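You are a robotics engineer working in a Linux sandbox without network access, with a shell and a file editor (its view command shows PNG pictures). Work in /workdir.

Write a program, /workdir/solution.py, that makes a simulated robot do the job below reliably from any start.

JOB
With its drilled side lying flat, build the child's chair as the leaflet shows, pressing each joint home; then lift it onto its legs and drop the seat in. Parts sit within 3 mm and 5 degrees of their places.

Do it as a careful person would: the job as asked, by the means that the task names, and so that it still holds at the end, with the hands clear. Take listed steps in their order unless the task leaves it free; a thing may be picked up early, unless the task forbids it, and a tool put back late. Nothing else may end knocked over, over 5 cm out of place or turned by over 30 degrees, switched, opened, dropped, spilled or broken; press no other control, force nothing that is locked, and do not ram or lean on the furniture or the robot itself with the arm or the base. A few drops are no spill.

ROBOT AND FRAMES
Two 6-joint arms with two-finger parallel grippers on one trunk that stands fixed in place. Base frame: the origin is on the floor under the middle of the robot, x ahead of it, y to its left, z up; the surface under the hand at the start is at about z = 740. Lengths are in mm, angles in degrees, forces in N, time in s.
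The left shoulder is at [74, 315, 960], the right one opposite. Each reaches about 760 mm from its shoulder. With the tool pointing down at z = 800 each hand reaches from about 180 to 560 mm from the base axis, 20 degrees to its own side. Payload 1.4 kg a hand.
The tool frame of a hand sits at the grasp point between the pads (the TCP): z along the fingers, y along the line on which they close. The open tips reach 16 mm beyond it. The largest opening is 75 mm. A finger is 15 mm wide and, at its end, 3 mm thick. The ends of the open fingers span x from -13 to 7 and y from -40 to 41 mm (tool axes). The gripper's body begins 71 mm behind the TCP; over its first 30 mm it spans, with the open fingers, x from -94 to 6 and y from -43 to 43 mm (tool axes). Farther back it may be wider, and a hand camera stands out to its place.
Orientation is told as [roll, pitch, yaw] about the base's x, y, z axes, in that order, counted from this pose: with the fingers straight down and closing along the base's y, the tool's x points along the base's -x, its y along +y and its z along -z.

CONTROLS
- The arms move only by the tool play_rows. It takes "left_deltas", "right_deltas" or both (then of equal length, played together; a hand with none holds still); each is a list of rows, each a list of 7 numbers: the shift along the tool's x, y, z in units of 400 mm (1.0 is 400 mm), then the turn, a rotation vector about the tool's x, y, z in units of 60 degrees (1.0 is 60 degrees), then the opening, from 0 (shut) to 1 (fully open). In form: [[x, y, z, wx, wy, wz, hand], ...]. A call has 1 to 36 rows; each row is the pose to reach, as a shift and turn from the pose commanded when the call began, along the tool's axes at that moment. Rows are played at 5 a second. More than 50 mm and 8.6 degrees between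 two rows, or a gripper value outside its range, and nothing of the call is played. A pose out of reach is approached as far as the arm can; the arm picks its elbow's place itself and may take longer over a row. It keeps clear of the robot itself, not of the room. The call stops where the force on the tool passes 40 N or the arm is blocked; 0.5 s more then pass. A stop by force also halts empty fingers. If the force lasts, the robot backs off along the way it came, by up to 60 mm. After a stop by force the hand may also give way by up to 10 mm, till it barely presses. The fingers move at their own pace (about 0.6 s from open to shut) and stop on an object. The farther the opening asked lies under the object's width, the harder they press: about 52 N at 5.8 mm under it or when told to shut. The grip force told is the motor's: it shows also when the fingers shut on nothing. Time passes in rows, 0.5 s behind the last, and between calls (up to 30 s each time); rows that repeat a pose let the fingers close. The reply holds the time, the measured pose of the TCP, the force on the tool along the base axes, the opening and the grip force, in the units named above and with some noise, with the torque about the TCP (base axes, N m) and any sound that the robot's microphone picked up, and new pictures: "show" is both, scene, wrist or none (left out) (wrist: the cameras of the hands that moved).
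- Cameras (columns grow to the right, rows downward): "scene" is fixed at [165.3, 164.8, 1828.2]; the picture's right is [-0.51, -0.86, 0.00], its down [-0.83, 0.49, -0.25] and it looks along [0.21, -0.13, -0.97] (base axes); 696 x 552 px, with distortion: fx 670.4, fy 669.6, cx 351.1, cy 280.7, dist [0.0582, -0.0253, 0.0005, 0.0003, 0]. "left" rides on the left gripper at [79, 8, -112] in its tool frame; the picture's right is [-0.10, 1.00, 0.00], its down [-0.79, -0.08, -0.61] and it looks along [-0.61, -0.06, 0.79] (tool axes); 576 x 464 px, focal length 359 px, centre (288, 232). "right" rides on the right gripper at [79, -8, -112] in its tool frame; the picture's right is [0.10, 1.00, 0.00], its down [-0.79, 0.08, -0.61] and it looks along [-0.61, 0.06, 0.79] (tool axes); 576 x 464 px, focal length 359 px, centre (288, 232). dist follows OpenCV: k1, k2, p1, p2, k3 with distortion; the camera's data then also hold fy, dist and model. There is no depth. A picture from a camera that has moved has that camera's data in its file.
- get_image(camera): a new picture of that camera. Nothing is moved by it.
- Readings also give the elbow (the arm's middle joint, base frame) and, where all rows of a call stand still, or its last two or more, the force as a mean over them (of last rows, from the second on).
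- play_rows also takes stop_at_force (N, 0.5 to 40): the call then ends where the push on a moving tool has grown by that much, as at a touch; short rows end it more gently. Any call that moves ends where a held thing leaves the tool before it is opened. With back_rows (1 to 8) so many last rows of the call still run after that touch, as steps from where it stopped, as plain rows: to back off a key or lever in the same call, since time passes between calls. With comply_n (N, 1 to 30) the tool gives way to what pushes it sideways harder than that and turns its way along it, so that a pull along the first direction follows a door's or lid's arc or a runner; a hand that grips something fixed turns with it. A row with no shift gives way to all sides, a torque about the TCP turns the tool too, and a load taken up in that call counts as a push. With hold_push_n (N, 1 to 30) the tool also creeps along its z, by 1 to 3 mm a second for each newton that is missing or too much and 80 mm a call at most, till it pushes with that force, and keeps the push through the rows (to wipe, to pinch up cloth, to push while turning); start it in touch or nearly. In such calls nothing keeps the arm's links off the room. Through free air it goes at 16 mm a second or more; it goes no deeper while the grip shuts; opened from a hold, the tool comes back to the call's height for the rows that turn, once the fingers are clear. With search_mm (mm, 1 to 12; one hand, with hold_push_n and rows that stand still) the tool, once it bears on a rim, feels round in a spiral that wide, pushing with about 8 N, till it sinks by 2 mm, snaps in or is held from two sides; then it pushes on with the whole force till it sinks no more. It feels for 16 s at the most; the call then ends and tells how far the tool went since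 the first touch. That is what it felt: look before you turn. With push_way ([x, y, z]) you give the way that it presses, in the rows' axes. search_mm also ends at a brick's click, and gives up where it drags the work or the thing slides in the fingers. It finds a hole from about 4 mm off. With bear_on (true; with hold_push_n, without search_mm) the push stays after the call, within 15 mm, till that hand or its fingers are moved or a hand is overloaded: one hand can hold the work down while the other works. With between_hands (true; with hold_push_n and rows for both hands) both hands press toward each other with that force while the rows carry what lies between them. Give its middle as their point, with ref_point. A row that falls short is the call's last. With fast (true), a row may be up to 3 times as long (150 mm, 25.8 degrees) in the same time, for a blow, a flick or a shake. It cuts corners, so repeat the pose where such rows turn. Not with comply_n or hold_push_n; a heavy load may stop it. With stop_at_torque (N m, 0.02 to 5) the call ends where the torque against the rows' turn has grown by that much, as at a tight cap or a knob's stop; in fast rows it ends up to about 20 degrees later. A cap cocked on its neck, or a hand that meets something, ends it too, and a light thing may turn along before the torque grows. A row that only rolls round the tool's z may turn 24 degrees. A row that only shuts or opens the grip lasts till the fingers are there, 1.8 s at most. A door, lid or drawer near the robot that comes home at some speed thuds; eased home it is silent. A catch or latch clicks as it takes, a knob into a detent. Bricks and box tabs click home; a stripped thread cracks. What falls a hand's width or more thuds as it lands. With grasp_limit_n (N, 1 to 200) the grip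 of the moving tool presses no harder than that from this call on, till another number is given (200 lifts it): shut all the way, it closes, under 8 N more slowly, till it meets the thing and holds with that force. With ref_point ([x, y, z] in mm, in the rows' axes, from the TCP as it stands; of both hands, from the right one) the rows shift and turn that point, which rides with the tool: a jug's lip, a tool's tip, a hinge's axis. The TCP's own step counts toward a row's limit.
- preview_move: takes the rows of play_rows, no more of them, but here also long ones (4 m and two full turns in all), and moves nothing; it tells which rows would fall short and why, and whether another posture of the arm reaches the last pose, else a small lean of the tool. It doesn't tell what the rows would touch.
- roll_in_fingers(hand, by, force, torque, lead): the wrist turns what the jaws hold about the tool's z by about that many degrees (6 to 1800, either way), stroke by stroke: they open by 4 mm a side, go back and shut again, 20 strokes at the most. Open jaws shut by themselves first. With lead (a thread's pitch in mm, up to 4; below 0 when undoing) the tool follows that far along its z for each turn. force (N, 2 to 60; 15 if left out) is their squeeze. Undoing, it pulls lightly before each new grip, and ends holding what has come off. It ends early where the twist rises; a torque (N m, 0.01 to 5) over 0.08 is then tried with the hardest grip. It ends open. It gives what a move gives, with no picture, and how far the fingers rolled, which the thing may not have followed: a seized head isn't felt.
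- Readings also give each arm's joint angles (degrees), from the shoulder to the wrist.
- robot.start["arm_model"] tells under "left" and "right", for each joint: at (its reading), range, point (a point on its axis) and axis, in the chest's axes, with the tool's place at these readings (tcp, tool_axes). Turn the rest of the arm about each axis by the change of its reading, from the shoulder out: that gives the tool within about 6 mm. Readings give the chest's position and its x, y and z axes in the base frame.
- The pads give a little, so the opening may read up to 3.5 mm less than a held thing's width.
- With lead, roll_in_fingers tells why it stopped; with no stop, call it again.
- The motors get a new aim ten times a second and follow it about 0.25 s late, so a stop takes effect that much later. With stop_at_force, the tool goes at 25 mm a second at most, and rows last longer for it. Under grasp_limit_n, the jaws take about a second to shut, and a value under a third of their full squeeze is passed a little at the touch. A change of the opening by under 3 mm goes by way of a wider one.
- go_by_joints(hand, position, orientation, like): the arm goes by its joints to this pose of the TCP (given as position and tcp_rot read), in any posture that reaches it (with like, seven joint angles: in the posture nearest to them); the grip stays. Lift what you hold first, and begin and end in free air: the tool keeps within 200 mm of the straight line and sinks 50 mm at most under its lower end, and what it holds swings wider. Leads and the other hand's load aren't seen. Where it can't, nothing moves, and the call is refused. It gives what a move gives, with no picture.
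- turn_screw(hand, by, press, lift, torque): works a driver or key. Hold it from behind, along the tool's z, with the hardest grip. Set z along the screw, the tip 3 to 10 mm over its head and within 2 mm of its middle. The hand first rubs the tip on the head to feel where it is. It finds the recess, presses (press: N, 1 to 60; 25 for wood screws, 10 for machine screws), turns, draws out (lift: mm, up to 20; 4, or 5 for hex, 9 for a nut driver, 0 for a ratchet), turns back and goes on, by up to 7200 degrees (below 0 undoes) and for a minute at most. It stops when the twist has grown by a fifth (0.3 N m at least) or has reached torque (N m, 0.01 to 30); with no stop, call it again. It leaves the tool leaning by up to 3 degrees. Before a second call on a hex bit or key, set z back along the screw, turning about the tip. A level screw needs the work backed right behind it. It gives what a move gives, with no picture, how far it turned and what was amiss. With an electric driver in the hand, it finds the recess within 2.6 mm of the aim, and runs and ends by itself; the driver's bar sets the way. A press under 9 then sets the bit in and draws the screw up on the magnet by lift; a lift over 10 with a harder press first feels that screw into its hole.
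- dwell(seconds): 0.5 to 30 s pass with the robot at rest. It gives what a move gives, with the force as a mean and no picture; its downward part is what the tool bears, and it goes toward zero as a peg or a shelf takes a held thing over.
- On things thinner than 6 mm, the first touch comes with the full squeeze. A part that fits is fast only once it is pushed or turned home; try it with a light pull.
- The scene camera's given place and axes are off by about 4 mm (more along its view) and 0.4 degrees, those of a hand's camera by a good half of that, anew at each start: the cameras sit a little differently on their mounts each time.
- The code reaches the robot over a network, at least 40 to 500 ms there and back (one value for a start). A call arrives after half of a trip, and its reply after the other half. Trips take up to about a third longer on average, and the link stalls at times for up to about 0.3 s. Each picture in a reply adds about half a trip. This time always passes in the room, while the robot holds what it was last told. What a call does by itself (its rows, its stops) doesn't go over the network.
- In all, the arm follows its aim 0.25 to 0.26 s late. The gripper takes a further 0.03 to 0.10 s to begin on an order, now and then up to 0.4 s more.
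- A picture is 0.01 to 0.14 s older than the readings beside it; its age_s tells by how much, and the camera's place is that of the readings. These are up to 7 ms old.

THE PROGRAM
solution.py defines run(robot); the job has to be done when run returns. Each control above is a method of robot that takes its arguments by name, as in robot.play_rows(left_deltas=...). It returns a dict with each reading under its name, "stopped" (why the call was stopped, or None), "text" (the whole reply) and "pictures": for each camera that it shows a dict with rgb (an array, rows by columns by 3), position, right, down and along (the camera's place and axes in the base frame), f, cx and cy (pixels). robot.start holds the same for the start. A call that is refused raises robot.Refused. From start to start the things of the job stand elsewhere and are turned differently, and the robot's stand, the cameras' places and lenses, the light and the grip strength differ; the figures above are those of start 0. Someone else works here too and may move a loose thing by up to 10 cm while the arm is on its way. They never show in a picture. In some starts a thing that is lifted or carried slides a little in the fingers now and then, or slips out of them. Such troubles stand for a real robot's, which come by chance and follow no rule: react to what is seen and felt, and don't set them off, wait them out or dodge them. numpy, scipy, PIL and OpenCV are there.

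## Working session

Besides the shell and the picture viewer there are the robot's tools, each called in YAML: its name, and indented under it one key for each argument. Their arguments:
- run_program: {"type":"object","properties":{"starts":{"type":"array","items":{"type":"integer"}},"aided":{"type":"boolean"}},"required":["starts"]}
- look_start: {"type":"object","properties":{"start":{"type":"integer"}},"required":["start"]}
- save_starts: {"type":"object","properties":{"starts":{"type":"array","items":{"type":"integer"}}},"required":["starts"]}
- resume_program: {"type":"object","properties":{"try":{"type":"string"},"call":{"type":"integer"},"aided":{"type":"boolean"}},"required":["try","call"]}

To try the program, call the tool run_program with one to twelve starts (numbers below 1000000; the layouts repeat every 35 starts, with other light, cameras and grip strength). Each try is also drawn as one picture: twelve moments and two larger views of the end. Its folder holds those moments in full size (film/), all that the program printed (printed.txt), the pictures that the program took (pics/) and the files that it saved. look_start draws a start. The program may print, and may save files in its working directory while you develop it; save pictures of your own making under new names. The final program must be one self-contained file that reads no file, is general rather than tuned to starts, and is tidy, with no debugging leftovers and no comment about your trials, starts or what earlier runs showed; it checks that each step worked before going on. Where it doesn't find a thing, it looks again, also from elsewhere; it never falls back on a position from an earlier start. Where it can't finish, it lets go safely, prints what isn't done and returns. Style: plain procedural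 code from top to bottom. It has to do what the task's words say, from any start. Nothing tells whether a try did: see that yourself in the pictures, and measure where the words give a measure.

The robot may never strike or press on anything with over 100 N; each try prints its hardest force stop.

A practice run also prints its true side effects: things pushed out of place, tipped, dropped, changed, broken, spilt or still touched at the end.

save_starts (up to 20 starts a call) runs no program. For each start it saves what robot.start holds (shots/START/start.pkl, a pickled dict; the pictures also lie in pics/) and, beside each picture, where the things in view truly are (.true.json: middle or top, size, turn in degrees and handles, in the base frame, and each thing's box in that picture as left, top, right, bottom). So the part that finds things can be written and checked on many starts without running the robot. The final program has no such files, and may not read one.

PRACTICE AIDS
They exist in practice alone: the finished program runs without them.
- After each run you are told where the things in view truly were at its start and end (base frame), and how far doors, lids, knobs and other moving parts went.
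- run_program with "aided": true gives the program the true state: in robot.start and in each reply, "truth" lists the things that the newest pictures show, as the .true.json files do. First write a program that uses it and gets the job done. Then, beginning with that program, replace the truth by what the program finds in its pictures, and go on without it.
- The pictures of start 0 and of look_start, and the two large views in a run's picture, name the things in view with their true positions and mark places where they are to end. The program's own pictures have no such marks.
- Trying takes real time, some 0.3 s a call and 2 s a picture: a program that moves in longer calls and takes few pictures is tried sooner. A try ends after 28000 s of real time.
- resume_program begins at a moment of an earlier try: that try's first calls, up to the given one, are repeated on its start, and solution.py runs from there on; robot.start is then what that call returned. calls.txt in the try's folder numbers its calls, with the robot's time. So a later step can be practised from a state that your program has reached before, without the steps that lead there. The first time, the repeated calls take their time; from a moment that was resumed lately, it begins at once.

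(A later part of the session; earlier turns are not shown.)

```bash
cd /workdir && cat src/g_handle.py src/i_run.py
```

```text
# ---------------------------------------------------------------- choosing a grasp

WOOD = 5.4e-6
SPARE = 17
NO_PLAN = {"cost": np.inf}


def cheapest_first(options):
    return sorted((option for option in options if option[0] < np.inf), key=lambda option: option[0])


def strain(hand, T, centre=None, weight=0):
    """A cost that grows as a pose, with a weight at a centre in the tool's frame, nears the end of the arm's reach."""
    q = inverse(hand, inv(THINGS[hand + " base"]["T"]) @ T) - BELIEF["mean"][ARMS[hand]["at"]][:6]
    free = leeway(q)
    if weight > 2 and free > 0:
        if overload(hand, q, centre, weight) > 1 or wrench(hand, q, centre, weight) > 200:
            return np.inf
        free = min(free, leeway(q - sag(hand, q, centre, weight)) + 2 * DEG)
    return np.inf if free < 3 * DEG else max(0, 1 - free / (25 * DEG)) ** 2


def crowding(hand, T, around, opening):
    """A cost that grows as the arm comes near the obstacles."""
    room = clearance(hand, joints_for(hand, T), around, 22, opening=opening)
    return np.inf if room < 8 else 2 * (1 - room / 22) ** 2


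def exits(T):
    """Directions in which open fingers may leave a grasp: back along the tool, or more upward."""
    ways = np.array([up * UP - (1 - up) * T[:3, 2] for up in (0, 0.3, 0.6, 1)])
    return ways / np.linalg.norm(ways, axis=1)[:, None]


def way_out(hand, T, distance):
    around, options = obstacles(hand, parked=True), []
    for k, way in enumerate(exits(T)):
        poses = [shift(*way * s) @ T for s in np.linspace(0, distance, 5)[1:]]
        costs = [min(strain(hand, P) + 4 * crowding(hand, P, around, ARMS[hand]["opening"]), 20) for P in poses]
        options.append((0.1 * k + np.mean(costs), way))
    return cheapest_first(options)[0][1]


def clear_of_arm(hand, name, T, tool):
    links = arm_shapes(hand, inverse(hand, tool), 0)[1:4]
    return gap_between(placed(links), placed([(T @ S, solids) for S, solids in cargo(name)]), 20) >= 20


def choose(hands, name, grasps, stations, rise):
    """The best way to hold a thing at each of several stations and to raise it there. A grasp is a cost,
    a tool pose in the thing's frame and a width; a station lists costs and poses that would do for the thing."""
    options, load, (centre, weight) = [], placed(cargo(name)), heft(name)
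    for hand, (cost, G, width) in itertools.product(hands, grasps):
        ranked, cost = [], cost + 0.5 * JOB["setbacks"] * RANDOM.random()
        for station in stations:
            reached = []
            for c, T in cheapest_first((c + strain(hand, T @ G), T) for c, T in station):
                away = (shift(*way * 50) @ T @ G for way in exits(T @ G))
                tools = [T @ G, shift(0, 0, rise) @ T @ G, next((P for P in away if strain(hand, P) < 1), None)]
                c += strain(hand, tools[1], apply(inv(G), centre), weight)
                reached.append((np.inf if tools[2] is None else c, T, tools))
            ranked.append(cheapest_first(reached))
            if not ranked[-1]:
                break
        else:
            if gap_between(placed([(G, LINKS[6])]), load, 8) >= 8 and gap_between(placed(fingers(G, width + SPARE)), load, 5) >= 5:
                options.append((cost + sum(poses[0][0] for poses in ranked), ranked,
                                {"name": name, "cost": cost, "hand": hand, "G": G, "width": width, "poses": []}))
    best, around = NO_PLAN, {hand: obstacles(hand, name, parked=True) for hand in hands}
    for bound, ranked, plan in cheapest_first(options):
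        for poses in ranked:
            bound -= poses[0][0]
            least, chosen = best["cost"] - bound, None
            for cost, T, tools in poses:
                for P, share in zip(tools, (1, 0.5, 0.5)):
                    if cost < least:
                        cost += share * crowding(plan["hand"], P, around[plan["hand"]], plan["width"] + SPARE)
                if cost < least and clear_of_arm(plan["hand"], name, T, tools[0]):
                    least, chosen = cost, T
            if chosen is None:
                break
            bound += least
            plan["poses"].append(chosen)
        else:
            best = dict(plan, cost=bound)
    return best


def has_way(plan):
    """Whether the arm has a free way between a plan's first two stations with the thing in its hand."""
    name, hand, G = plan["name"], plan["hand"], plan["G"]
    centre, weight = heft(name)
    start, goal = (joints_for(hand, shift(0, 0, 38) @ T @ G) for T in plan["poses"][:2])
    note('way?', 'plan', hand, float(plan['cost']), G[:3, 2], G[:3, 3], start / DEG, goal / DEG)  #DEV
    return bool(find_way(hand, start, goal, obstacles(hand, name, parked=True), [(inv(G) @ S, solids) for S, solids in cargo(name)],
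                         (apply(inv(G), centre), weight), plan["width"]))


def heft(carrier):
    """The centre of mass and the weight of the wood that rides on a hand or a part."""
    pieces = [(apply(T, s["middle"]), np.ptp(s["corners"], axis=0).prod() * WOOD) for T, solids in cargo(carrier) for s in solids]
    centres, weights = zip(*pieces)
    return np.average(centres, axis=0, weights=weights), sum(weights)


def on_table(points, margin):
    ring = np.array([S[:2, 0] * margin for S in turns(8)])
    cells = np.clip((points[:, None, :2] + ring - GRID[0, 0]) / 2, 0, np.array(GRID.shape[:2]) - 1).astype(int)
    return JOB["table"][tuple(cells.T)].all()


def free_spots(name, spots, gap):
    """Those of the poses at which a thing rests safely on the table, this far from all else and with nothing over it."""
    around, load, centre = obstacles("right", name, parked=True), cargo(name), heft(name)[0]
    for T in spots:
        if on_table(apply(T, [centre]), 50) and all(
                gap_between(placed([(shift(0, 0, z) @ T @ S, s) for S, s in load]), around, gap) >= gap for z in (0, 45)):
            yield T


# ---------------------------------------------------------------- handling


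def support_of(name):
    """The thing on the table that carries this one."""
    while THINGS[name]["parent"] in THINGS:
        name = THINGS[name]["parent"]
    return name


def missed(name):
    THINGS[support_of(name)]["suspect"] = True
    return Mishap(f"{name} is not where it was")


def grasp(robot, plan):
    """Takes hold of a thing as planned. Gives the hand."""
    if plan is NO_PLAN:
        raise Mishap("no arm gets at the part")
    name, hand, G, width = (plan[key] for key in ("name", "hand", "G", "width"))
    note('plan', name, hand, float(plan["cost"]), G[:3, 2], G[:3, 3], *[(joints_for(hand, T @ G) / DEG).round() for T in plan["poses"]])  #DEV
    arm = ARMS[hand]
    park(robot, PARTNER[hand])
    arm["opening"] = min(width + SPARE, 75)
    way = way_out(hand, where(name) @ G, 50)
    reply = travel(robot, hand, joints_for(hand, shift(*way * 50) @ where(name) @ G), "wrist")
    loosen(support_of(name), lying(3, 1))
    if not sees(view_in(reply, hand), name):
        raise missed(name)
    if not sees(view_in(ease(robot, hand, shift(*way * min(3 * width, 38)) @ where(name) @ G, "wrist", 0.8), hand), name):
        raise missed(name)
    note('doubt', doubt(name, hand, apply(where(name), G[:3, 3])))  #DEV
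    if doubt(name, hand, apply(where(name), G[:3, 3])).max() > 2:
        track(picture(robot, "scene"))
        note('doubt2', doubt(name, hand, apply(where(name), G[:3, 3])))  #DEV
        if doubt(name, hand, apply(where(name), G[:3, 3])).max() > 2 and not JOB["setbacks"]:
            raise missed(name)
    for _ in range(3):
        ease(robot, hand, where(name) @ G, learn=0.4)
        if not 1.2 + width / 20 < apart(where(hand), where(name) @ G)[0] < 7:
            break
    if apart(where(hand), where(name) @ G)[0] > 5:
        raise missed(name)
    set_jaws(robot, hand, 0)
    note('grasped', name, arm['gap'], truth(name))  #DEV
    if not width - 4.5 < arm["gap"] < width + 3:
        raise missed(name)
    arm.update({"holds": name, "width": arm["gap"], "empty bias": arm["bias"], "source": (THINGS[name]["parent"], THINGS[name]["T"])})
    attach(name, hand)
    loosen(name, spread((0.4, 1.2, 0.4), 1.5), where(hand))
    return hand


def check_hold(hand, view):
    """Feels whether the hand still holds its thing, and sees how that sits in the fingers."""
    name = ARMS[hand]["holds"]
    feel_hold(hand)
    shares = track(view)
    if shares.get(name, 1) < 0.6:
        cov = BELIEF["cov"].copy()
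        loosen(name, spread((6, 0.5, 6), (2, 7, 2)), where(hand))
        if best_match(view, [name])[2].get(name, 0) > shares[name] + 0.2:
            note('SLID', name)  #DEV
            return track(view)
        note('NOT SLID', name)  #DEV
        BELIEF["cov"] = cov
    return shares


def lift(robot, hand, height):
    """Raises what a hand holds, drawing it out first if something overhangs it."""
    name = ARMS[hand]["holds"]
    ARMS[hand]["burden"] = heft(hand)
    if name.startswith("rail"):
        draws = [shift(-s, 0, 2) for s in range(0, 80, 8)]
        clear = next(free_spots(name, [D @ where(name) for D in draws], 5), where(name))
        if apart(clear, where(name))[0] > 5:
            ease(robot, hand, clear @ inv(THINGS[name]["T"]))
    check_hold(hand, view_in(glide(robot, hand, shift(0, 0, height) @ where(hand), "wrist", 8), hand))
    note('lifted', truth(name), where(hand)[:3, 3], ARMS[hand]['force'], ARMS[hand]['burden'])  #DEV


def release(robot, hand, onto, spare=SPARE + 1, way=None):
    """Lets go of a thing that now rests on another, or on the table, and draws back."""
    arm = ARMS[hand]
    name, heavy = arm["holds"], arm["burden"][1] > 1.5
    attach(name, onto)
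    arm.update(holds=None, burden=(np.zeros(3), 0.0), bias=arm["empty bias"])
    if heavy:
        ease(robot, hand, where(hand))
    set_jaws(robot, hand, arm["width"] + spare)
    loosen(name, spread(1, 1))
    return draw_back(robot, hand, way)


def draw_back(robot, hand, way=None):
    way = way_out(hand, where(hand), 50) if way is None else way
    return glide(robot, hand, shift(*way * 50) @ where(hand), "wrist", 9)


def holding_at(hand, base, S):
    """The tool's pose at which what it holds has the pose S in the frame of base."""
    return where(base) @ S @ inv(THINGS[ARMS[hand]["holds"]]["T"])


def offsets(name, base, S, points):
    """How far points of a thing are from where the pose S in the frame of base has them."""
    return apply(inv(where(base)) @ where(name), points) - apply(S, points)


def watch(robot, hand, points, swerve=0.0):
    """A view of points of what a hand holds, from the other hand if that can have one."""
    points = apply(where(ARMS[hand]["holds"]), points)
    return look_at(robot, PARTNER[hand], points, 190 + np.ptp(points, axis=0).max() / 2, swerve, 35 * DEG) or picture(robot, "scene")


def bring_near(robot, hand, base, S, watched=None):
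    """Carries what a hand holds to the pose S in the frame of base. Gives the camera that watches these points of it."""
    name, watcher = ARMS[hand]["holds"], None
    reply = travel(robot, hand, joints_for(hand, holding_at(hand, base, S)), "wrist")
    loosen(name, spread((2.5, 0.3, 2.5), (0.5, 1.5, 0.5)), where(hand))
    loosen(support_of(base), lying(3, 1))
    shares = check_hold(hand, view_in(reply, hand))
    if watched is not None:
        view = watch(robot, hand, watched)
        watcher = view["camera"]
        shares.update(check_hold(hand, view))
    if shares.get(base, 1) < 0.4:
        raise missed(base)
    return watcher


def line_up(robot, hand, base, S, tips, watcher, axes=(0, 1)):
    """Moves what a hand holds till its points tips are seen where the pose S has them, along these axes of base."""
    name = ARMS[hand]["holds"]
    for k in range(5):
        check_hold(hand, view_in(ease(robot, hand, holding_at(hand, base, S), "wrist", 0.7), hand))
        if watcher:
            check_hold(hand, picture(robot, watcher))
        note('look', offsets(name, base, S, tips).ravel(), doubt(name, base, apply(where(name), tips[0])), truth(name), truth(base))  #DEV
        if np.linalg.norm(offsets(name, base, S, tips)[:, axes], axis=1).max() < 0.9 + 0.15 * k:
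            return


def mate(robot, hand, base, S, tips, depth, watched=None):
    """Lowers what a hand holds to the pose S in the frame of base. Its points tips engage this far above that."""
    def sink(height):
        ease(robot, hand, holding_at(hand, base, shift(0, 0, height) @ S), pace=5)
        note('entered', offsets(name, base, S, tips).ravel(), truth(name))  #DEV
        return offsets(name, base, S, tips)[:, 2].mean()

    def astray():
        """Whether it has gone down beside its dowel."""
        if np.linalg.norm(offsets(name, base, S, tips)[:, :2].mean(0)) > 3.5:
            loosen(support_of(base), lying(3, 1))
            check_hold(hand, picture(robot, watcher))
            note('ASTRAY?', offsets(name, base, S, tips).ravel())  #DEV
        return np.linalg.norm(offsets(name, base, S, tips)[:, :2].mean(0)) > 8

    name = ARMS[hand]["holds"]
    watcher = bring_near(robot, hand, base, shift(0, 0, depth + 22) @ S, watched)
    for attempt in range(4):
        if attempt:
            glide(robot, hand, holding_at(hand, base, shift(0, 0, depth + 10) @ S))
            loosen(name, spread((2.5, 0.3, 2.5), (0.5, 1.5, 0.5)), where(hand))
            loosen(support_of(base), lying(3, 1))
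            view = watch(robot, hand, tips if watched is None else watched, (0, 0.6, -0.6)[attempt - 1])
            watcher = view["camera"]
            check_hold(hand, view)
        line_up(robot, hand, base, shift(0, 0, depth + 5) @ S, tips, watcher)
        left = sink(depth - 10)
        if left > depth - 3:
            note('STIR')  #DEV
            touching = holding_at(hand, base, shift(0, 0, min(left, depth + 3) - 1.5) @ S)
            stir(robot, hand, touching, apply(where(name), tips).mean(0), 4.5)
            left = sink(depth - 10)
        for height in (-2, -5):
            if 2 < left < depth - 1.5:
                left = sink(max(height, left - 18))
        if left < depth - 9 and (watched is None or not astray()):
            return
    raise Mishap(f"{name} does not go home")


def snap_home(robot, hand, point, forces):
    """Presses harder and harder till a joint is heard to snap."""
    for force in forces:
        if not HEARD:
            press(robot, hand, point, force)
    return bool(HEARD)


def set_down(robot, hand, T):
    """Lays what a hand holds on the table at the pose T."""
    name = ARMS[hand]["holds"]
    reply = travel(robot, hand, joints_for(hand, holding_at(hand, None, shift(0, 0, 38) @ T)), "wrist")
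    loosen(name, spread((2.5, 0.3, 2.5), 2), where(hand))
    check_hold(hand, view_in(reply, hand))
    note('hover', untwist(inv(T) @ where(name)) / spread(1, 1), truth(name))  #DEV
    ease(robot, hand, holding_at(hand, None, shift(0, 0, 20) @ T), learn=0.7)
    ease(robot, hand, holding_at(hand, None, T))
    note('down', untwist(inv(T) @ where(name)) / spread(1, 1), truth(name))  #DEV
    if np.dot(apart(where(name), T), (1, 150)) > 35:
        raise Mishap(f"{name} does not come down on the table")
    reply = release(robot, hand, None)
    put(name, T, lying(4, 2))
    if not sees(view_in(reply, hand), name):
        raise missed(name)


def carry(robot, plan):
    """Takes a thing from its plan's second station to the first, on the table."""
    hand = grasp(robot, plan)
    lift(robot, hand, 40)
    set_down(robot, hand, plan["poses"][0])


def lay_handier(robot, name, spots, plan_laying, plan_from):
    """Lays a thing at the one of these spots from which it is best taken further, if that is a real gain."""
    layings = (plan_laying(name, spot) for spot in spots)
    layings = list(itertools.islice((plan for plan in layings if plan is not NO_PLAN), 50))
    least = min((plan["cost"] for plan in layings), default=0)
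    then = plan_from([(0.5 * (plan["cost"] - least), plan["poses"][0]) for plan in layings])
    if then["cost"] < plan_from([(0, where(name))])["cost"] - 0.8:
        carry(robot, min(layings, key=lambda plan: apart(plan["poses"][0], then["poses"][1])[0]))


# ---------------------------------------------------------------- the whole job


def reachable(hand, poses):
    """The first of these poses to which a hand can take what it holds."""
    around = obstacles(hand, parked=True)
    for T in poses:
        tools = [holding_at(hand, None, shift(0, 0, z) @ T) for z in (0, 45)]
        if all(strain(hand, P) < 1 and crowding(hand, P, around, ARMS[hand]["gap"] + SPARE) < np.inf for P in tools):
            return T
    raise Mishap(f"the {hand} hand finds no place for what it holds")


def put_back(robot, hand):
    """Returns what a hand holds to where it came from, or lays it near there."""
    name, (base, S) = ARMS[hand]["holds"], ARMS[hand]["source"]
    if apart(where(name), where(base) @ S)[0] < 15:
        release(robot, hand, base)
        return
    glide(robot, hand, shift(0, 0, 35) @ where(hand), pace=8)
    park(robot, PARTNER[hand])
    if base is None:
        spots = (shift(x, y, 0) @ pose(rot(2, yaw) @ S[:3, :3], S[:3, 3])
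                 for x, y, yaw in RANDOM.normal(size=(600, 3)) * np.linspace((10, 10, 0.1), (200, 200, 2), 600))
        set_down(robot, hand, S if name == "seat" else reachable(hand, itertools.chain([S], free_spots(name, spots, 15))))
        return
    if THINGS[name]["solids"] is DOWEL:
        S = inv(where(base)) @ reachable(hand, (where(base) @ S @ turn for turn in turns(24)))
    mate(robot, hand, base, S, [(0, 0, -20)], 26 if base.startswith("rail") else 16)
    release(robot, hand, base)


def empty_hand(robot, hand):
    """Puts back what a hand still holds, or notes that it is gone, and gets the fingers clear."""
    arm = ARMS[hand]
    if has_lost(hand):
        attach(arm["holds"], None)
        THINGS[arm["holds"]]["lost"] = True
        arm.update(holds=None, burden=(np.zeros(3), 0.0))
    if arm["holds"]:
        put_back(robot, hand)
    arm["bias"] = np.zeros(6)
    if clearance(hand, arm["q"], obstacles(hand), 18) < 18:
        if arm["opening"] == 0:
            set_jaws(robot, hand, arm["gap"] + 12)
        draw_back(robot, hand)


def persist(robot, step, *arguments):
    """Does a step; where it goes amiss, takes stock and tries again. Tells whether it got done."""
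    note('STEP', step.__name__, arguments)  #DEV
    for JOB["setbacks"] in range(6):
        try:
            if JOB["setbacks"]:
                for hand in SIDE:
                    empty_hand(robot, hand)
            if JOB["setbacks"] or any(thing["suspect"] for thing in THINGS.values()):
                note('REVIEW', [n for n in THINGS if THINGS[n]["suspect"]])  #DEV
                review(robot)
            step(robot, *arguments)
            checkpoint(step.__name__)  #DEV
            return True
        except (Mishap, robot.Refused) as trouble:
            print(f"Setback: {trouble}.")
            note('SETBACK', step.__name__, arguments, trouble); checkpoint('setback')  #DEV
    return False


def stand_back(robot):
    """Puts down what the hands still hold and takes them out of the way."""
    for move, hand in itertools.product((empty_hand, empty_hand, park), SIDE):
        try:
            move(robot, hand)
        except (Mishap, robot.Refused) as trouble:
            print(f"While standing back: {trouble}.")


def run(robot):
    stages = [("lay out the drilled side", lay_out_side, [()]),
              ("put six dowels in it", fit_dowel, [(k, False) for k in (5, 4, 1, 3, 0, 2)]),
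              ("press on the seat rails", fit_rail, [(0,), (1,)]),
              ("press on the stretchers", fit_rail, [(2,), (3,)]),
              ("press on the back rails", fit_rail, [(5,), (4,)]),
              ("put six dowels in the rails", fit_dowel, [(k, True) for k in (5, 4, 1, 3, 0, 2)]),
              ("put on the second side", fit_upper, [()]),
              ("press its joints home", press_joints, [()]),
              ("lift the chair onto its legs", stand_up, [()]),
              ("drop the seat in", drop_seat_in, [()])]
    try:
        survey(robot)
    except (Mishap, robot.Refused) as trouble:
        print(f"Not done: the whole job ({trouble}).")
        return
    try:
        while stages and all(persist(robot, stages[0][1], *arguments) for arguments in stages[0][2]):
            stages.pop(0)
    finally:
        stand_back(robot)
    print("Not done: " + "; ".join(words for words, _, _ in stages) + "." if stages else "The chair stands, with its seat in.")
```

```bash
cd /workdir && cat src/a_geometry.py src/b_arm.py src/c_belief.py
```

```text
"""Builds the child's chair on its side, stands it on its legs and drops the seat in.

One Kalman filter holds the places of all parts and the errors of the arms and cameras. It is
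fed by matching the parts' outlines with the edges in the pictures. Lengths are mm, angles rad.
"""
import contextlib
import itertools

import cv2
import numpy as np
from scipy.spatial import ConvexHull
from scipy.spatial.transform import Rotation

DEG = np.pi / 180
TABLE = 740.0
UP = np.array([0.0, 0.0, 1.0])
RANDOM = np.random.default_rng(0)


class Mishap(Exception):
    """A step did not work out."""


# ---------------------------------------------------------------- geometry


def rot(axis, angle):
    c, s = np.cos(angle), np.sin(angle)
    if axis == 0:
        return np.array([[1, 0, 0], [0, c, -s], [0, s, c]])
    if axis == 1:
        return np.array([[c, 0, s], [0, 1, 0], [-s, 0, c]])
    return np.array([[c, -s, 0], [s, c, 0], [0, 0, 1]])


def pose(R, p=(0, 0, 0)):
    T = np.eye(4)
    T[:3, :3], T[:3, 3] = R, p
    return T


def shift(x, y, z):
    T = np.eye(4)
    T[:3, 3] = x, y, z
    return T


def turns(n):
    """A full turn about z in n equal steps."""
    return [pose(rot(2, 2 * np.pi * k / n)) for k in range(n)]


def inv(T):
    return pose(T[:3, :3].T, -T[:3, :3].T @ T[:3, 3])


def apply(T, points):
    return np.asarray(points, float) @ T[:3, :3].T + T[:3, 3]


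def twist(v):
    """The pose that a shift v[:3] and a rotation vector v[3:] make."""
    return pose(cv2.Rodrigues(np.array(v[3:], float))[0], v[:3])


def untwist(T):
    return np.r_[T[:3, 3], Rotation.from_matrix(T[:3, :3]).as_rotvec()]


def adjoint(T):
    """Carries a small motion from the frame T into the frame that T is given in."""
    x, y, z = T[:3, 3]
    A = np.zeros((6, 6))
    A[:3, :3] = A[3:, 3:] = T[:3, :3]
    A[:3, 3:] = np.array([[0, -z, y], [z, 0, -x], [-y, x, 0]]) @ T[:3, :3]
    return A


def apart(A, B):
    """Distance and angle between two poses."""
    v = untwist(inv(A) @ B)
    return np.linalg.norm(v[:3]), np.linalg.norm(v[3:])


def heading(T):
    return np.arctan2(T[1, 0], T[0, 0])


def wrapped(angle, period=2 * np.pi):
    return (angle + period / 2) % period - period / 2


# ---------------------------------------------------------------- shapes

MAT, DARK, PALE, CARD, OTHER = range(5)


def solid(corners, colour):
    """A convex body: its faces, its edges and points strung along these."""
    corners = np.array(corners, float)
    planes = np.unique(ConvexHull(corners).equations.round(5) + 0.0, axis=0)
    on = np.abs(corners @ planes[:, :3].T + planes[:, 3]) < 0.03
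    edges, points = [], []
    for a, b in itertools.combinations(range(len(planes)), 2):
        ends = np.flatnonzero(on[:, a] & on[:, b])
        if len(ends) == 2:
            p, q = corners[ends]
            edges.append((*ends, a, b))
            points.append(np.linspace(p, q, min(int(np.linalg.norm(q - p) / 7), 60) + 2))
    middle = corners.mean(0)
    return {"corners": corners, "planes": planes, "edges": np.array(edges), "colour": colour,
            "points": np.unique(np.vstack(points), axis=0), "middle": middle,
            "radius": np.linalg.norm(corners - middle, axis=1).max()}


def box(x, y, z, colour=OTHER):
    """Each extent is a pair of limits or half a width."""
    return solid(list(itertools.product(*[e if np.ndim(e) else (-e, e) for e in (x, y, z)])), colour)


def turned(profile, colour, x=0, y=0):
    """A round body from (radius, height) pairs."""
    return solid([(x + r * np.cos(a), y + r * np.sin(a), z)
                  for r, z in profile for a in np.arange(12) * np.pi / 6], colour)


# A side frame: x from the feet to the top of the back, y towards the chair's front.
FRAME = [box(200, (-110, -82.1), 9, DARK), box((-200, -10), (82.1, 110), 9, DARK),
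         box((-46.1, -10.1), 82.1, (-7, 8.1), PALE), box((-154.8, -135.2), 82.1, (-7.8, 7.2), DARK)]
HOLES = np.array([(-28, 96), (-28, -96), (-115, 96), (-115, -96), (85, -96), (168, -96)], float)
RAIL_WIDTHS = (36, 36, 18, 18, 48, 48)
RAILS = {w: [box(w / 2, 9, 110, PALE if w == 36 else DARK)] for w in RAIL_WIDTHS}
DOWEL = [turned([(3, -20), (4.05, -18.5), (4.05, 18.5), (3, 20)], PALE)]
SOCKETS = np.array(list(itertools.product((-45, 0, 45), (-48, -16, 16, 48))), float)
TRAY = [box(65, 68, (3.5, 4.8), CARD)] + [turned([(9, 4), (9, 21)], CARD, x, y) for x, y in SOCKETS]
# The seat: x towards the chair's back, the origin in the middle of its top.
SEAT = [solid([(x, s * y, z) for x, y in ((-112, 123), (-107, 128), (83.5, 128)) for s in (-1, 1) for z in (-9, 0)], PALE),
        box((83.5, 112), 108, (-9, 0), PALE), box(78, (92, 109), (-23, -9)), box(78, (-109, -92), (-23, -9))]
SEAT_STAND = [box(48, 55, (-69, -9))]

# ---------------------------------------------------------------- the arms

SIDE = {"left": 1, "right": -1}
PARTNER = {"left": "right", "right": "left"}
AXES = (2, 1, 1, 1, 0, 2)
LOW = np.array([-148, -88, 22, -88, -88, -118]) * DEG
HIGH = np.array([148, 118, 175, 88, 88, 118]) * DEG
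STIFFNESS = np.array([80, 80, 80, 10, 10, 10]) * 1000.0
MOST_GIVE = np.array([9.5, 9.5, 9.5, 11.8, 11.8, 11.8]) * DEG
MOST_LAG = np.array([70, 14.5 * DEG])
TCP = np.array([44, 0, 166.3])
MASSES = ((1, 1.3, (0, 0, 132)), (2, 0.9, (-55, 0, 122)), (3, 0.45, (-30, 0, 55)),
          (4, 0.35, (0, 0, 10)), (5, 0.6, (10, 0, 75)))
LINKS = {1: [box(36, 36, (0, 230)), box(45, 48, (215, 305))],
         2: [box((-95, -25), 36, (-30, 280))],
         3: [box((-72, 32), 34, (-32, 42)), box((-102, 32), 32, (42, 106))],
         6: [box((-76, -12), 32, (-196, -101)), box((-94, 6), 48, (-101, -69)), box((-16, 100), 14, (-132, -114)),
             box((70, 104), 24, (-138, -104))]}
FINGERS = {s: [solid([(x, s * y, z) for x, z, thick in ((7, 16, 2.5), (-4, 16, 2.5), (7, -15, 7.5), (-30, -15, 7.5))
                      for y in (0, thick)], OTHER),
               solid([(x, s * y, z) for x, z, thick in ((7, -15, 7.5), (-30, -15, 7.5), (7, -53, 24), (-66, -53, 24),
                                                        (7, -69, 24), (-80, -69, 24)) for y in (0, thick)], OTHER)]
           for s in (-1, 1)}
FINGERS[-1].append(box((-10, 8), (0, 38), (-76, -63)))
TRUNK = [box((-80, 160), 450, (825, 872)), box((-90, -10), 40, (872, 1700))]


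def shoulder(hand):
    return np.array([60.0, 300 * SIDE[hand], 960])


def fingers(T, gap):
    return [(T @ shift(0, s * gap / 2, 0), FINGERS[s]) for s in (-1, 1)]


def chain(hand, q):
    """The frames of the six links and of the tool."""
    frames = [pose(rot(2, q[0]), shoulder(hand))]
    for k, offset in enumerate(((20, 0, 0), (0, 0, 264), (-60, 0, 245), (0, 0, 74), (0, 0, 0)), 1):
        frames.append(frames[-1] @ pose(rot(AXES[k], q[k]), offset))
    return frames + [frames[-1] @ shift(*TCP)]


def forward(hand, q):
    return chain(hand, q)[6]


def inverse(hand, T):
    """Joint angles for a tool pose; a pose too far away gives a stretched elbow."""
    w = T[:3, 3] - T[:3, :3] @ TCP - shoulder(hand)
    swing = np.arctan2(w[1], w[0])
    M = rot(2, -swing) @ T[:3, :3]
    pitch = np.arctan2(M[0, 2], M[2, 2]) % (2 * np.pi)
    r, h = np.hypot(w[0], w[1]) - 20 - 74 * np.sin(pitch), w[2] - 74 * np.cos(pitch)
    fore = np.hypot(60, 245)
    bend = np.arccos(np.clip((r * r + h * h - 264 ** 2 - fore ** 2) / (2 * 264 * fore), -1, 1))
    upper = np.arctan2(r, h) - np.arctan2(fore * np.sin(bend), 264 + fore * np.cos(bend))
    elbow = bend + np.arctan2(60, 245)
    return np.array([swing, upper, elbow, pitch - upper - elbow,
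                     -np.arcsin(np.clip(M[1, 2], -1, 1)), np.arctan2(M[1, 0], M[1, 1])])


def leeway(q):
    """How far the joint nearest to its end is from it."""
    return min((q - LOW).min(), (HIGH - q).min())


def screws(frames):
    """The small motion about the base's origin that each joint makes, as columns."""
    frames = np.array(frames[:6])
    axes, points = frames[np.arange(6), :3, AXES].T, frames[:, :3, 3].T
    return np.vstack([points[[1, 2, 0]] * axes[[2, 0, 1]] - points[[2, 0, 1]] * axes[[1, 2, 0]], axes])


def torques(frames, point, force):
    return screws(frames).T @ np.r_[force, np.cross(point, force)]


def error_terms(hand, q, slack):
    """The true joint angles are the readings plus these terms times an arm's unknowns:
    offset, sag, backlash, scale error and a remainder that changes from move to move."""
    frames = chain(hand, q)
    motions, weight = screws(frames), np.zeros(6)
    for k, kg, centre in MASSES:
        x, y, _ = apply(frames[k], centre)
        weight[:k + 1] += kg * 0.00981 * np.dot((-1, -y, x), motions[2:5, :k + 1])
    return np.tile(np.eye(6), 5) * np.concatenate([np.ones(6), weight, np.clip(slack + weight / 0.05, -1, 1), q, np.ones(6)])


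def camera_mount(hand):
    s = SIDE[hand]
    axes = [[-0.0975 * s, 0.9952, 0], [-0.7869, -0.0771 * s, -0.6123], [-0.6094, -0.0597 * s, 0.7906]]
    return pose(Rotation.from_matrix(np.transpose(axes)).as_matrix(), (79.1, 7.8 * s, -111.5))


def tool_pose(point, yaw, lean, roll=0.0):
    """Lean 0 points the fingers down, a quarter turn points them level along yaw."""
    return pose(rot(2, yaw) @ rot(1, np.pi - lean) @ rot(2, roll), point)


def bearing(hand, point):
    d = point - shoulder(hand)
    return np.arctan2(d[1], d[0])


# ---------------------------------------------------------------- what is known

THINGS = {}
ARMS = {}
LENSES = {}
BELIEF = {"mean": np.zeros(0), "cov": np.zeros((0, 0))}
WOBBLE = np.array([0.06, 0.04, 0.05, 0.12, 0.1, 0.1]) * DEG


def spread(mm, degrees):
    return np.r_[np.broadcast_to(mm, 3), np.broadcast_to(degrees, 3) * DEG]


def lying(mm, degrees):
    return spread((mm, mm, 0.1), (0.03, 0.03, degrees))


def add_unknowns(sigma):
    n = len(BELIEF["mean"])
    BELIEF["mean"] = np.pad(BELIEF["mean"], (0, len(sigma)))
    BELIEF["cov"] = np.pad(BELIEF["cov"], (0, len(sigma)))
    BELIEF["cov"][n:, n:] = np.diag(np.square(sigma))
    return slice(n, n + len(sigma))


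def true_joints(hand, q, slack=0.0):
    return q + error_terms(hand, q, slack) @ BELIEF["mean"][ARMS[hand]["at"]]


def where(name):
    """The pose in the base frame of a thing, a hand or a camera."""
    if name is None:
        return np.eye(4)
    if name in ARMS:
        arm = ARMS[name]
        return where(name + " base") @ forward(name, arm["q"] + arm["terms"] @ BELIEF["mean"][arm["at"]])
    thing = THINGS[name]
    return where(thing["parent"]) @ thing["T"] @ twist(BELIEF["mean"][thing["at"]])


def sensitivity(name):
    """How a pose moves, about the base's origin, with each unknown."""
    if name is None:
        return np.zeros((6, len(BELIEF["mean"])))
    if name in ARMS:
        arm = ARMS[name]
        J = sensitivity(name + " base")
        frames = chain(name, arm["q"] + arm["terms"] @ BELIEF["mean"][arm["at"]])
        J[:, arm["at"]] += adjoint(where(name + " base")) @ screws(frames) @ arm["terms"]
        return J
    J = sensitivity(THINGS[name]["parent"])
    J[:, THINGS[name]["at"]] += adjoint(where(name))
    return J


def loosen(name, sigma, frame=None):
    """Allows for an unknown motion of a thing, along and about the axes of a frame."""
    T, at = where(name), THINGS[name]["at"]
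    A = adjoint(inv(T) @ (shift(*T[:3, 3]) if frame is None else frame)) * sigma
    BELIEF["cov"][at, at] += A @ A.T


def put(name, T, sigma, parent=None, solids=()):
    """Enters a thing at a pose relative to its parent, forgetting where it was."""
    if name not in THINGS:
        THINGS[name] = {"at": add_unknowns(np.zeros(6)), "solids": solids}
    at = THINGS[name]["at"]
    THINGS[name].update(T=T, parent=parent, lost=False, suspect=False)
    BELIEF["mean"][at] = BELIEF["cov"][at] = BELIEF["cov"][:, at] = 0
    loosen(name, sigma)


def attach(name, parent):
    """From now on the thing moves with this parent."""
    T, thing = where(name), THINGS[name]
    A = adjoint(inv(T)) @ (sensitivity(name) - sensitivity(parent))
    BELIEF["cov"][thing["at"]] = A @ BELIEF["cov"]
    BELIEF["cov"][:, thing["at"]] = BELIEF["cov"] @ A.T
    thing.update(T=inv(where(parent)) @ T, parent=parent)


def relabel(name, S):
    """Turns the frame of a symmetric thing within the thing."""
    A, at = adjoint(inv(S)), THINGS[name]["at"]
    BELIEF["cov"][at] = A @ BELIEF["cov"][at]
    BELIEF["cov"][:, at] = BELIEF["cov"][:, at] @ A.T
    THINGS[name]["T"] = THINGS[name]["T"] @ S


def doubt(name, other, point):
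    """The standard deviations of a point of one thing relative to another, along the base's axes."""
    J = (adjoint(shift(*-point)) @ (sensitivity(name) - sensitivity(other)))[:3]
    return np.sqrt(np.abs(np.diag(J @ BELIEF["cov"] @ J.T)))


def rides_on(name, carrier):
    while name in THINGS and name != carrier:
        name = THINGS[name]["parent"]
    return name == carrier


def bodies():
    return [name for name, thing in THINGS.items() if thing["solids"] and not thing["lost"]]


def parts_known():
    return [name for name in bodies() if THINGS[name]["solids"][0]["colour"] != OTHER]


def arm_shapes(hand, q, gap):
    """The (pose, solids) pairs of an arm at these true joint angles; the gripper's body comes first."""
    base = where(hand + " base")
    frames = [base @ T for T in chain(hand, q)]
    return [(frames[k], LINKS[k]) for k in (6, 3, 2, 1)] + fingers(frames[6], gap)


def present_arm(hand):
    arm = ARMS[hand]
    return arm_shapes(hand, arm["q"] + arm["terms"] @ BELIEF["mean"][arm["at"]], arm["gap"])


def joints_for(hand, T):
    """The joint readings at which the tool truly has this pose."""
    q = inverse(hand, inv(where(hand + " base")) @ T)
    return 2 * q - true_joints(hand, q)


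def read_pose(reply, hand):
    R = Rotation.from_euler("xyz", reply[hand + "_tcp_rot"], degrees=True).as_matrix()
    return pose(R @ rot(1, np.pi), reply[hand + "_position"])


def take_readings(reply):
    for hand, arm in ARMS.items():
        q = inverse(hand, read_pose(reply, hand))
        moved = q - arm["q"]
        keep = np.exp(-np.abs(moved).max() / (15 * DEG)) * (0.8 if np.abs(moved).max() > 0.3 * DEG else 0.97)
        last = slice(arm["at"].stop - 6, arm["at"].stop)
        BELIEF["mean"][last] *= keep
        BELIEF["cov"][last] *= keep
        BELIEF["cov"][:, last] *= keep
        BELIEF["cov"][last, last] += np.diag(WOBBLE ** 2) * (1 - keep ** 2)
        slack = np.clip(arm["slack"] - moved / (0.13 * DEG), -1, 1)
        arm.update(q=q, slack=slack, terms=error_terms(hand, q, slack), gap=reply[hand + "_finger_gap"],
                   force=np.array(reply.get(hand + "_mean force", reply[hand + "_force"])))


def begin_belief(start):
    scene = start["pictures"]["scene"]
    axes = Rotation.from_matrix(np.transpose([scene["right"], scene["down"], scene["along"]])).as_matrix()
    put("scene camera", pose(axes, scene["position"]), spread(5, 0.4))
    put("trunk", np.eye(4), np.zeros(6), solids=TRUNK)
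    for hand in SIDE:
        q = inverse(hand, read_pose(start, hand))
        sigma = np.r_[1, 1, 1, 2.5, 2.5, 2.5, 0, 0.06, 0.06, 0.4, 0.4, 0.4, [0.08] * 6, [0.25] * 6] * DEG
        at = add_unknowns(np.r_[sigma, WOBBLE])
        BELIEF["mean"][at][12:18] = np.array([0.13, 0, 0, 0.1, 0.05, 0.05]) * DEG
        ARMS[hand] = {"at": at, "q": q, "aim": q, "slack": np.zeros(6), "bias": np.zeros(6), "opening": 75.0,
                      "holds": None, "adrift": False, "burden": (np.zeros(3), 0.0)}
        put(hand + " base", np.eye(4), np.zeros(6))
        loosen(hand + " base", spread(6, (0.5, 0.5, 0.1)), shift(*shoulder(hand)))
    take_readings(start)
    for hand in SIDE:
        put(hand + " camera", camera_mount(hand), spread(2.3, 0.15), hand)
    for camera in ("scene", "left", "right"):
        LENSES[camera] = {"at": add_unknowns([0.002, 0.4, 0.3]), "mat": None}
```

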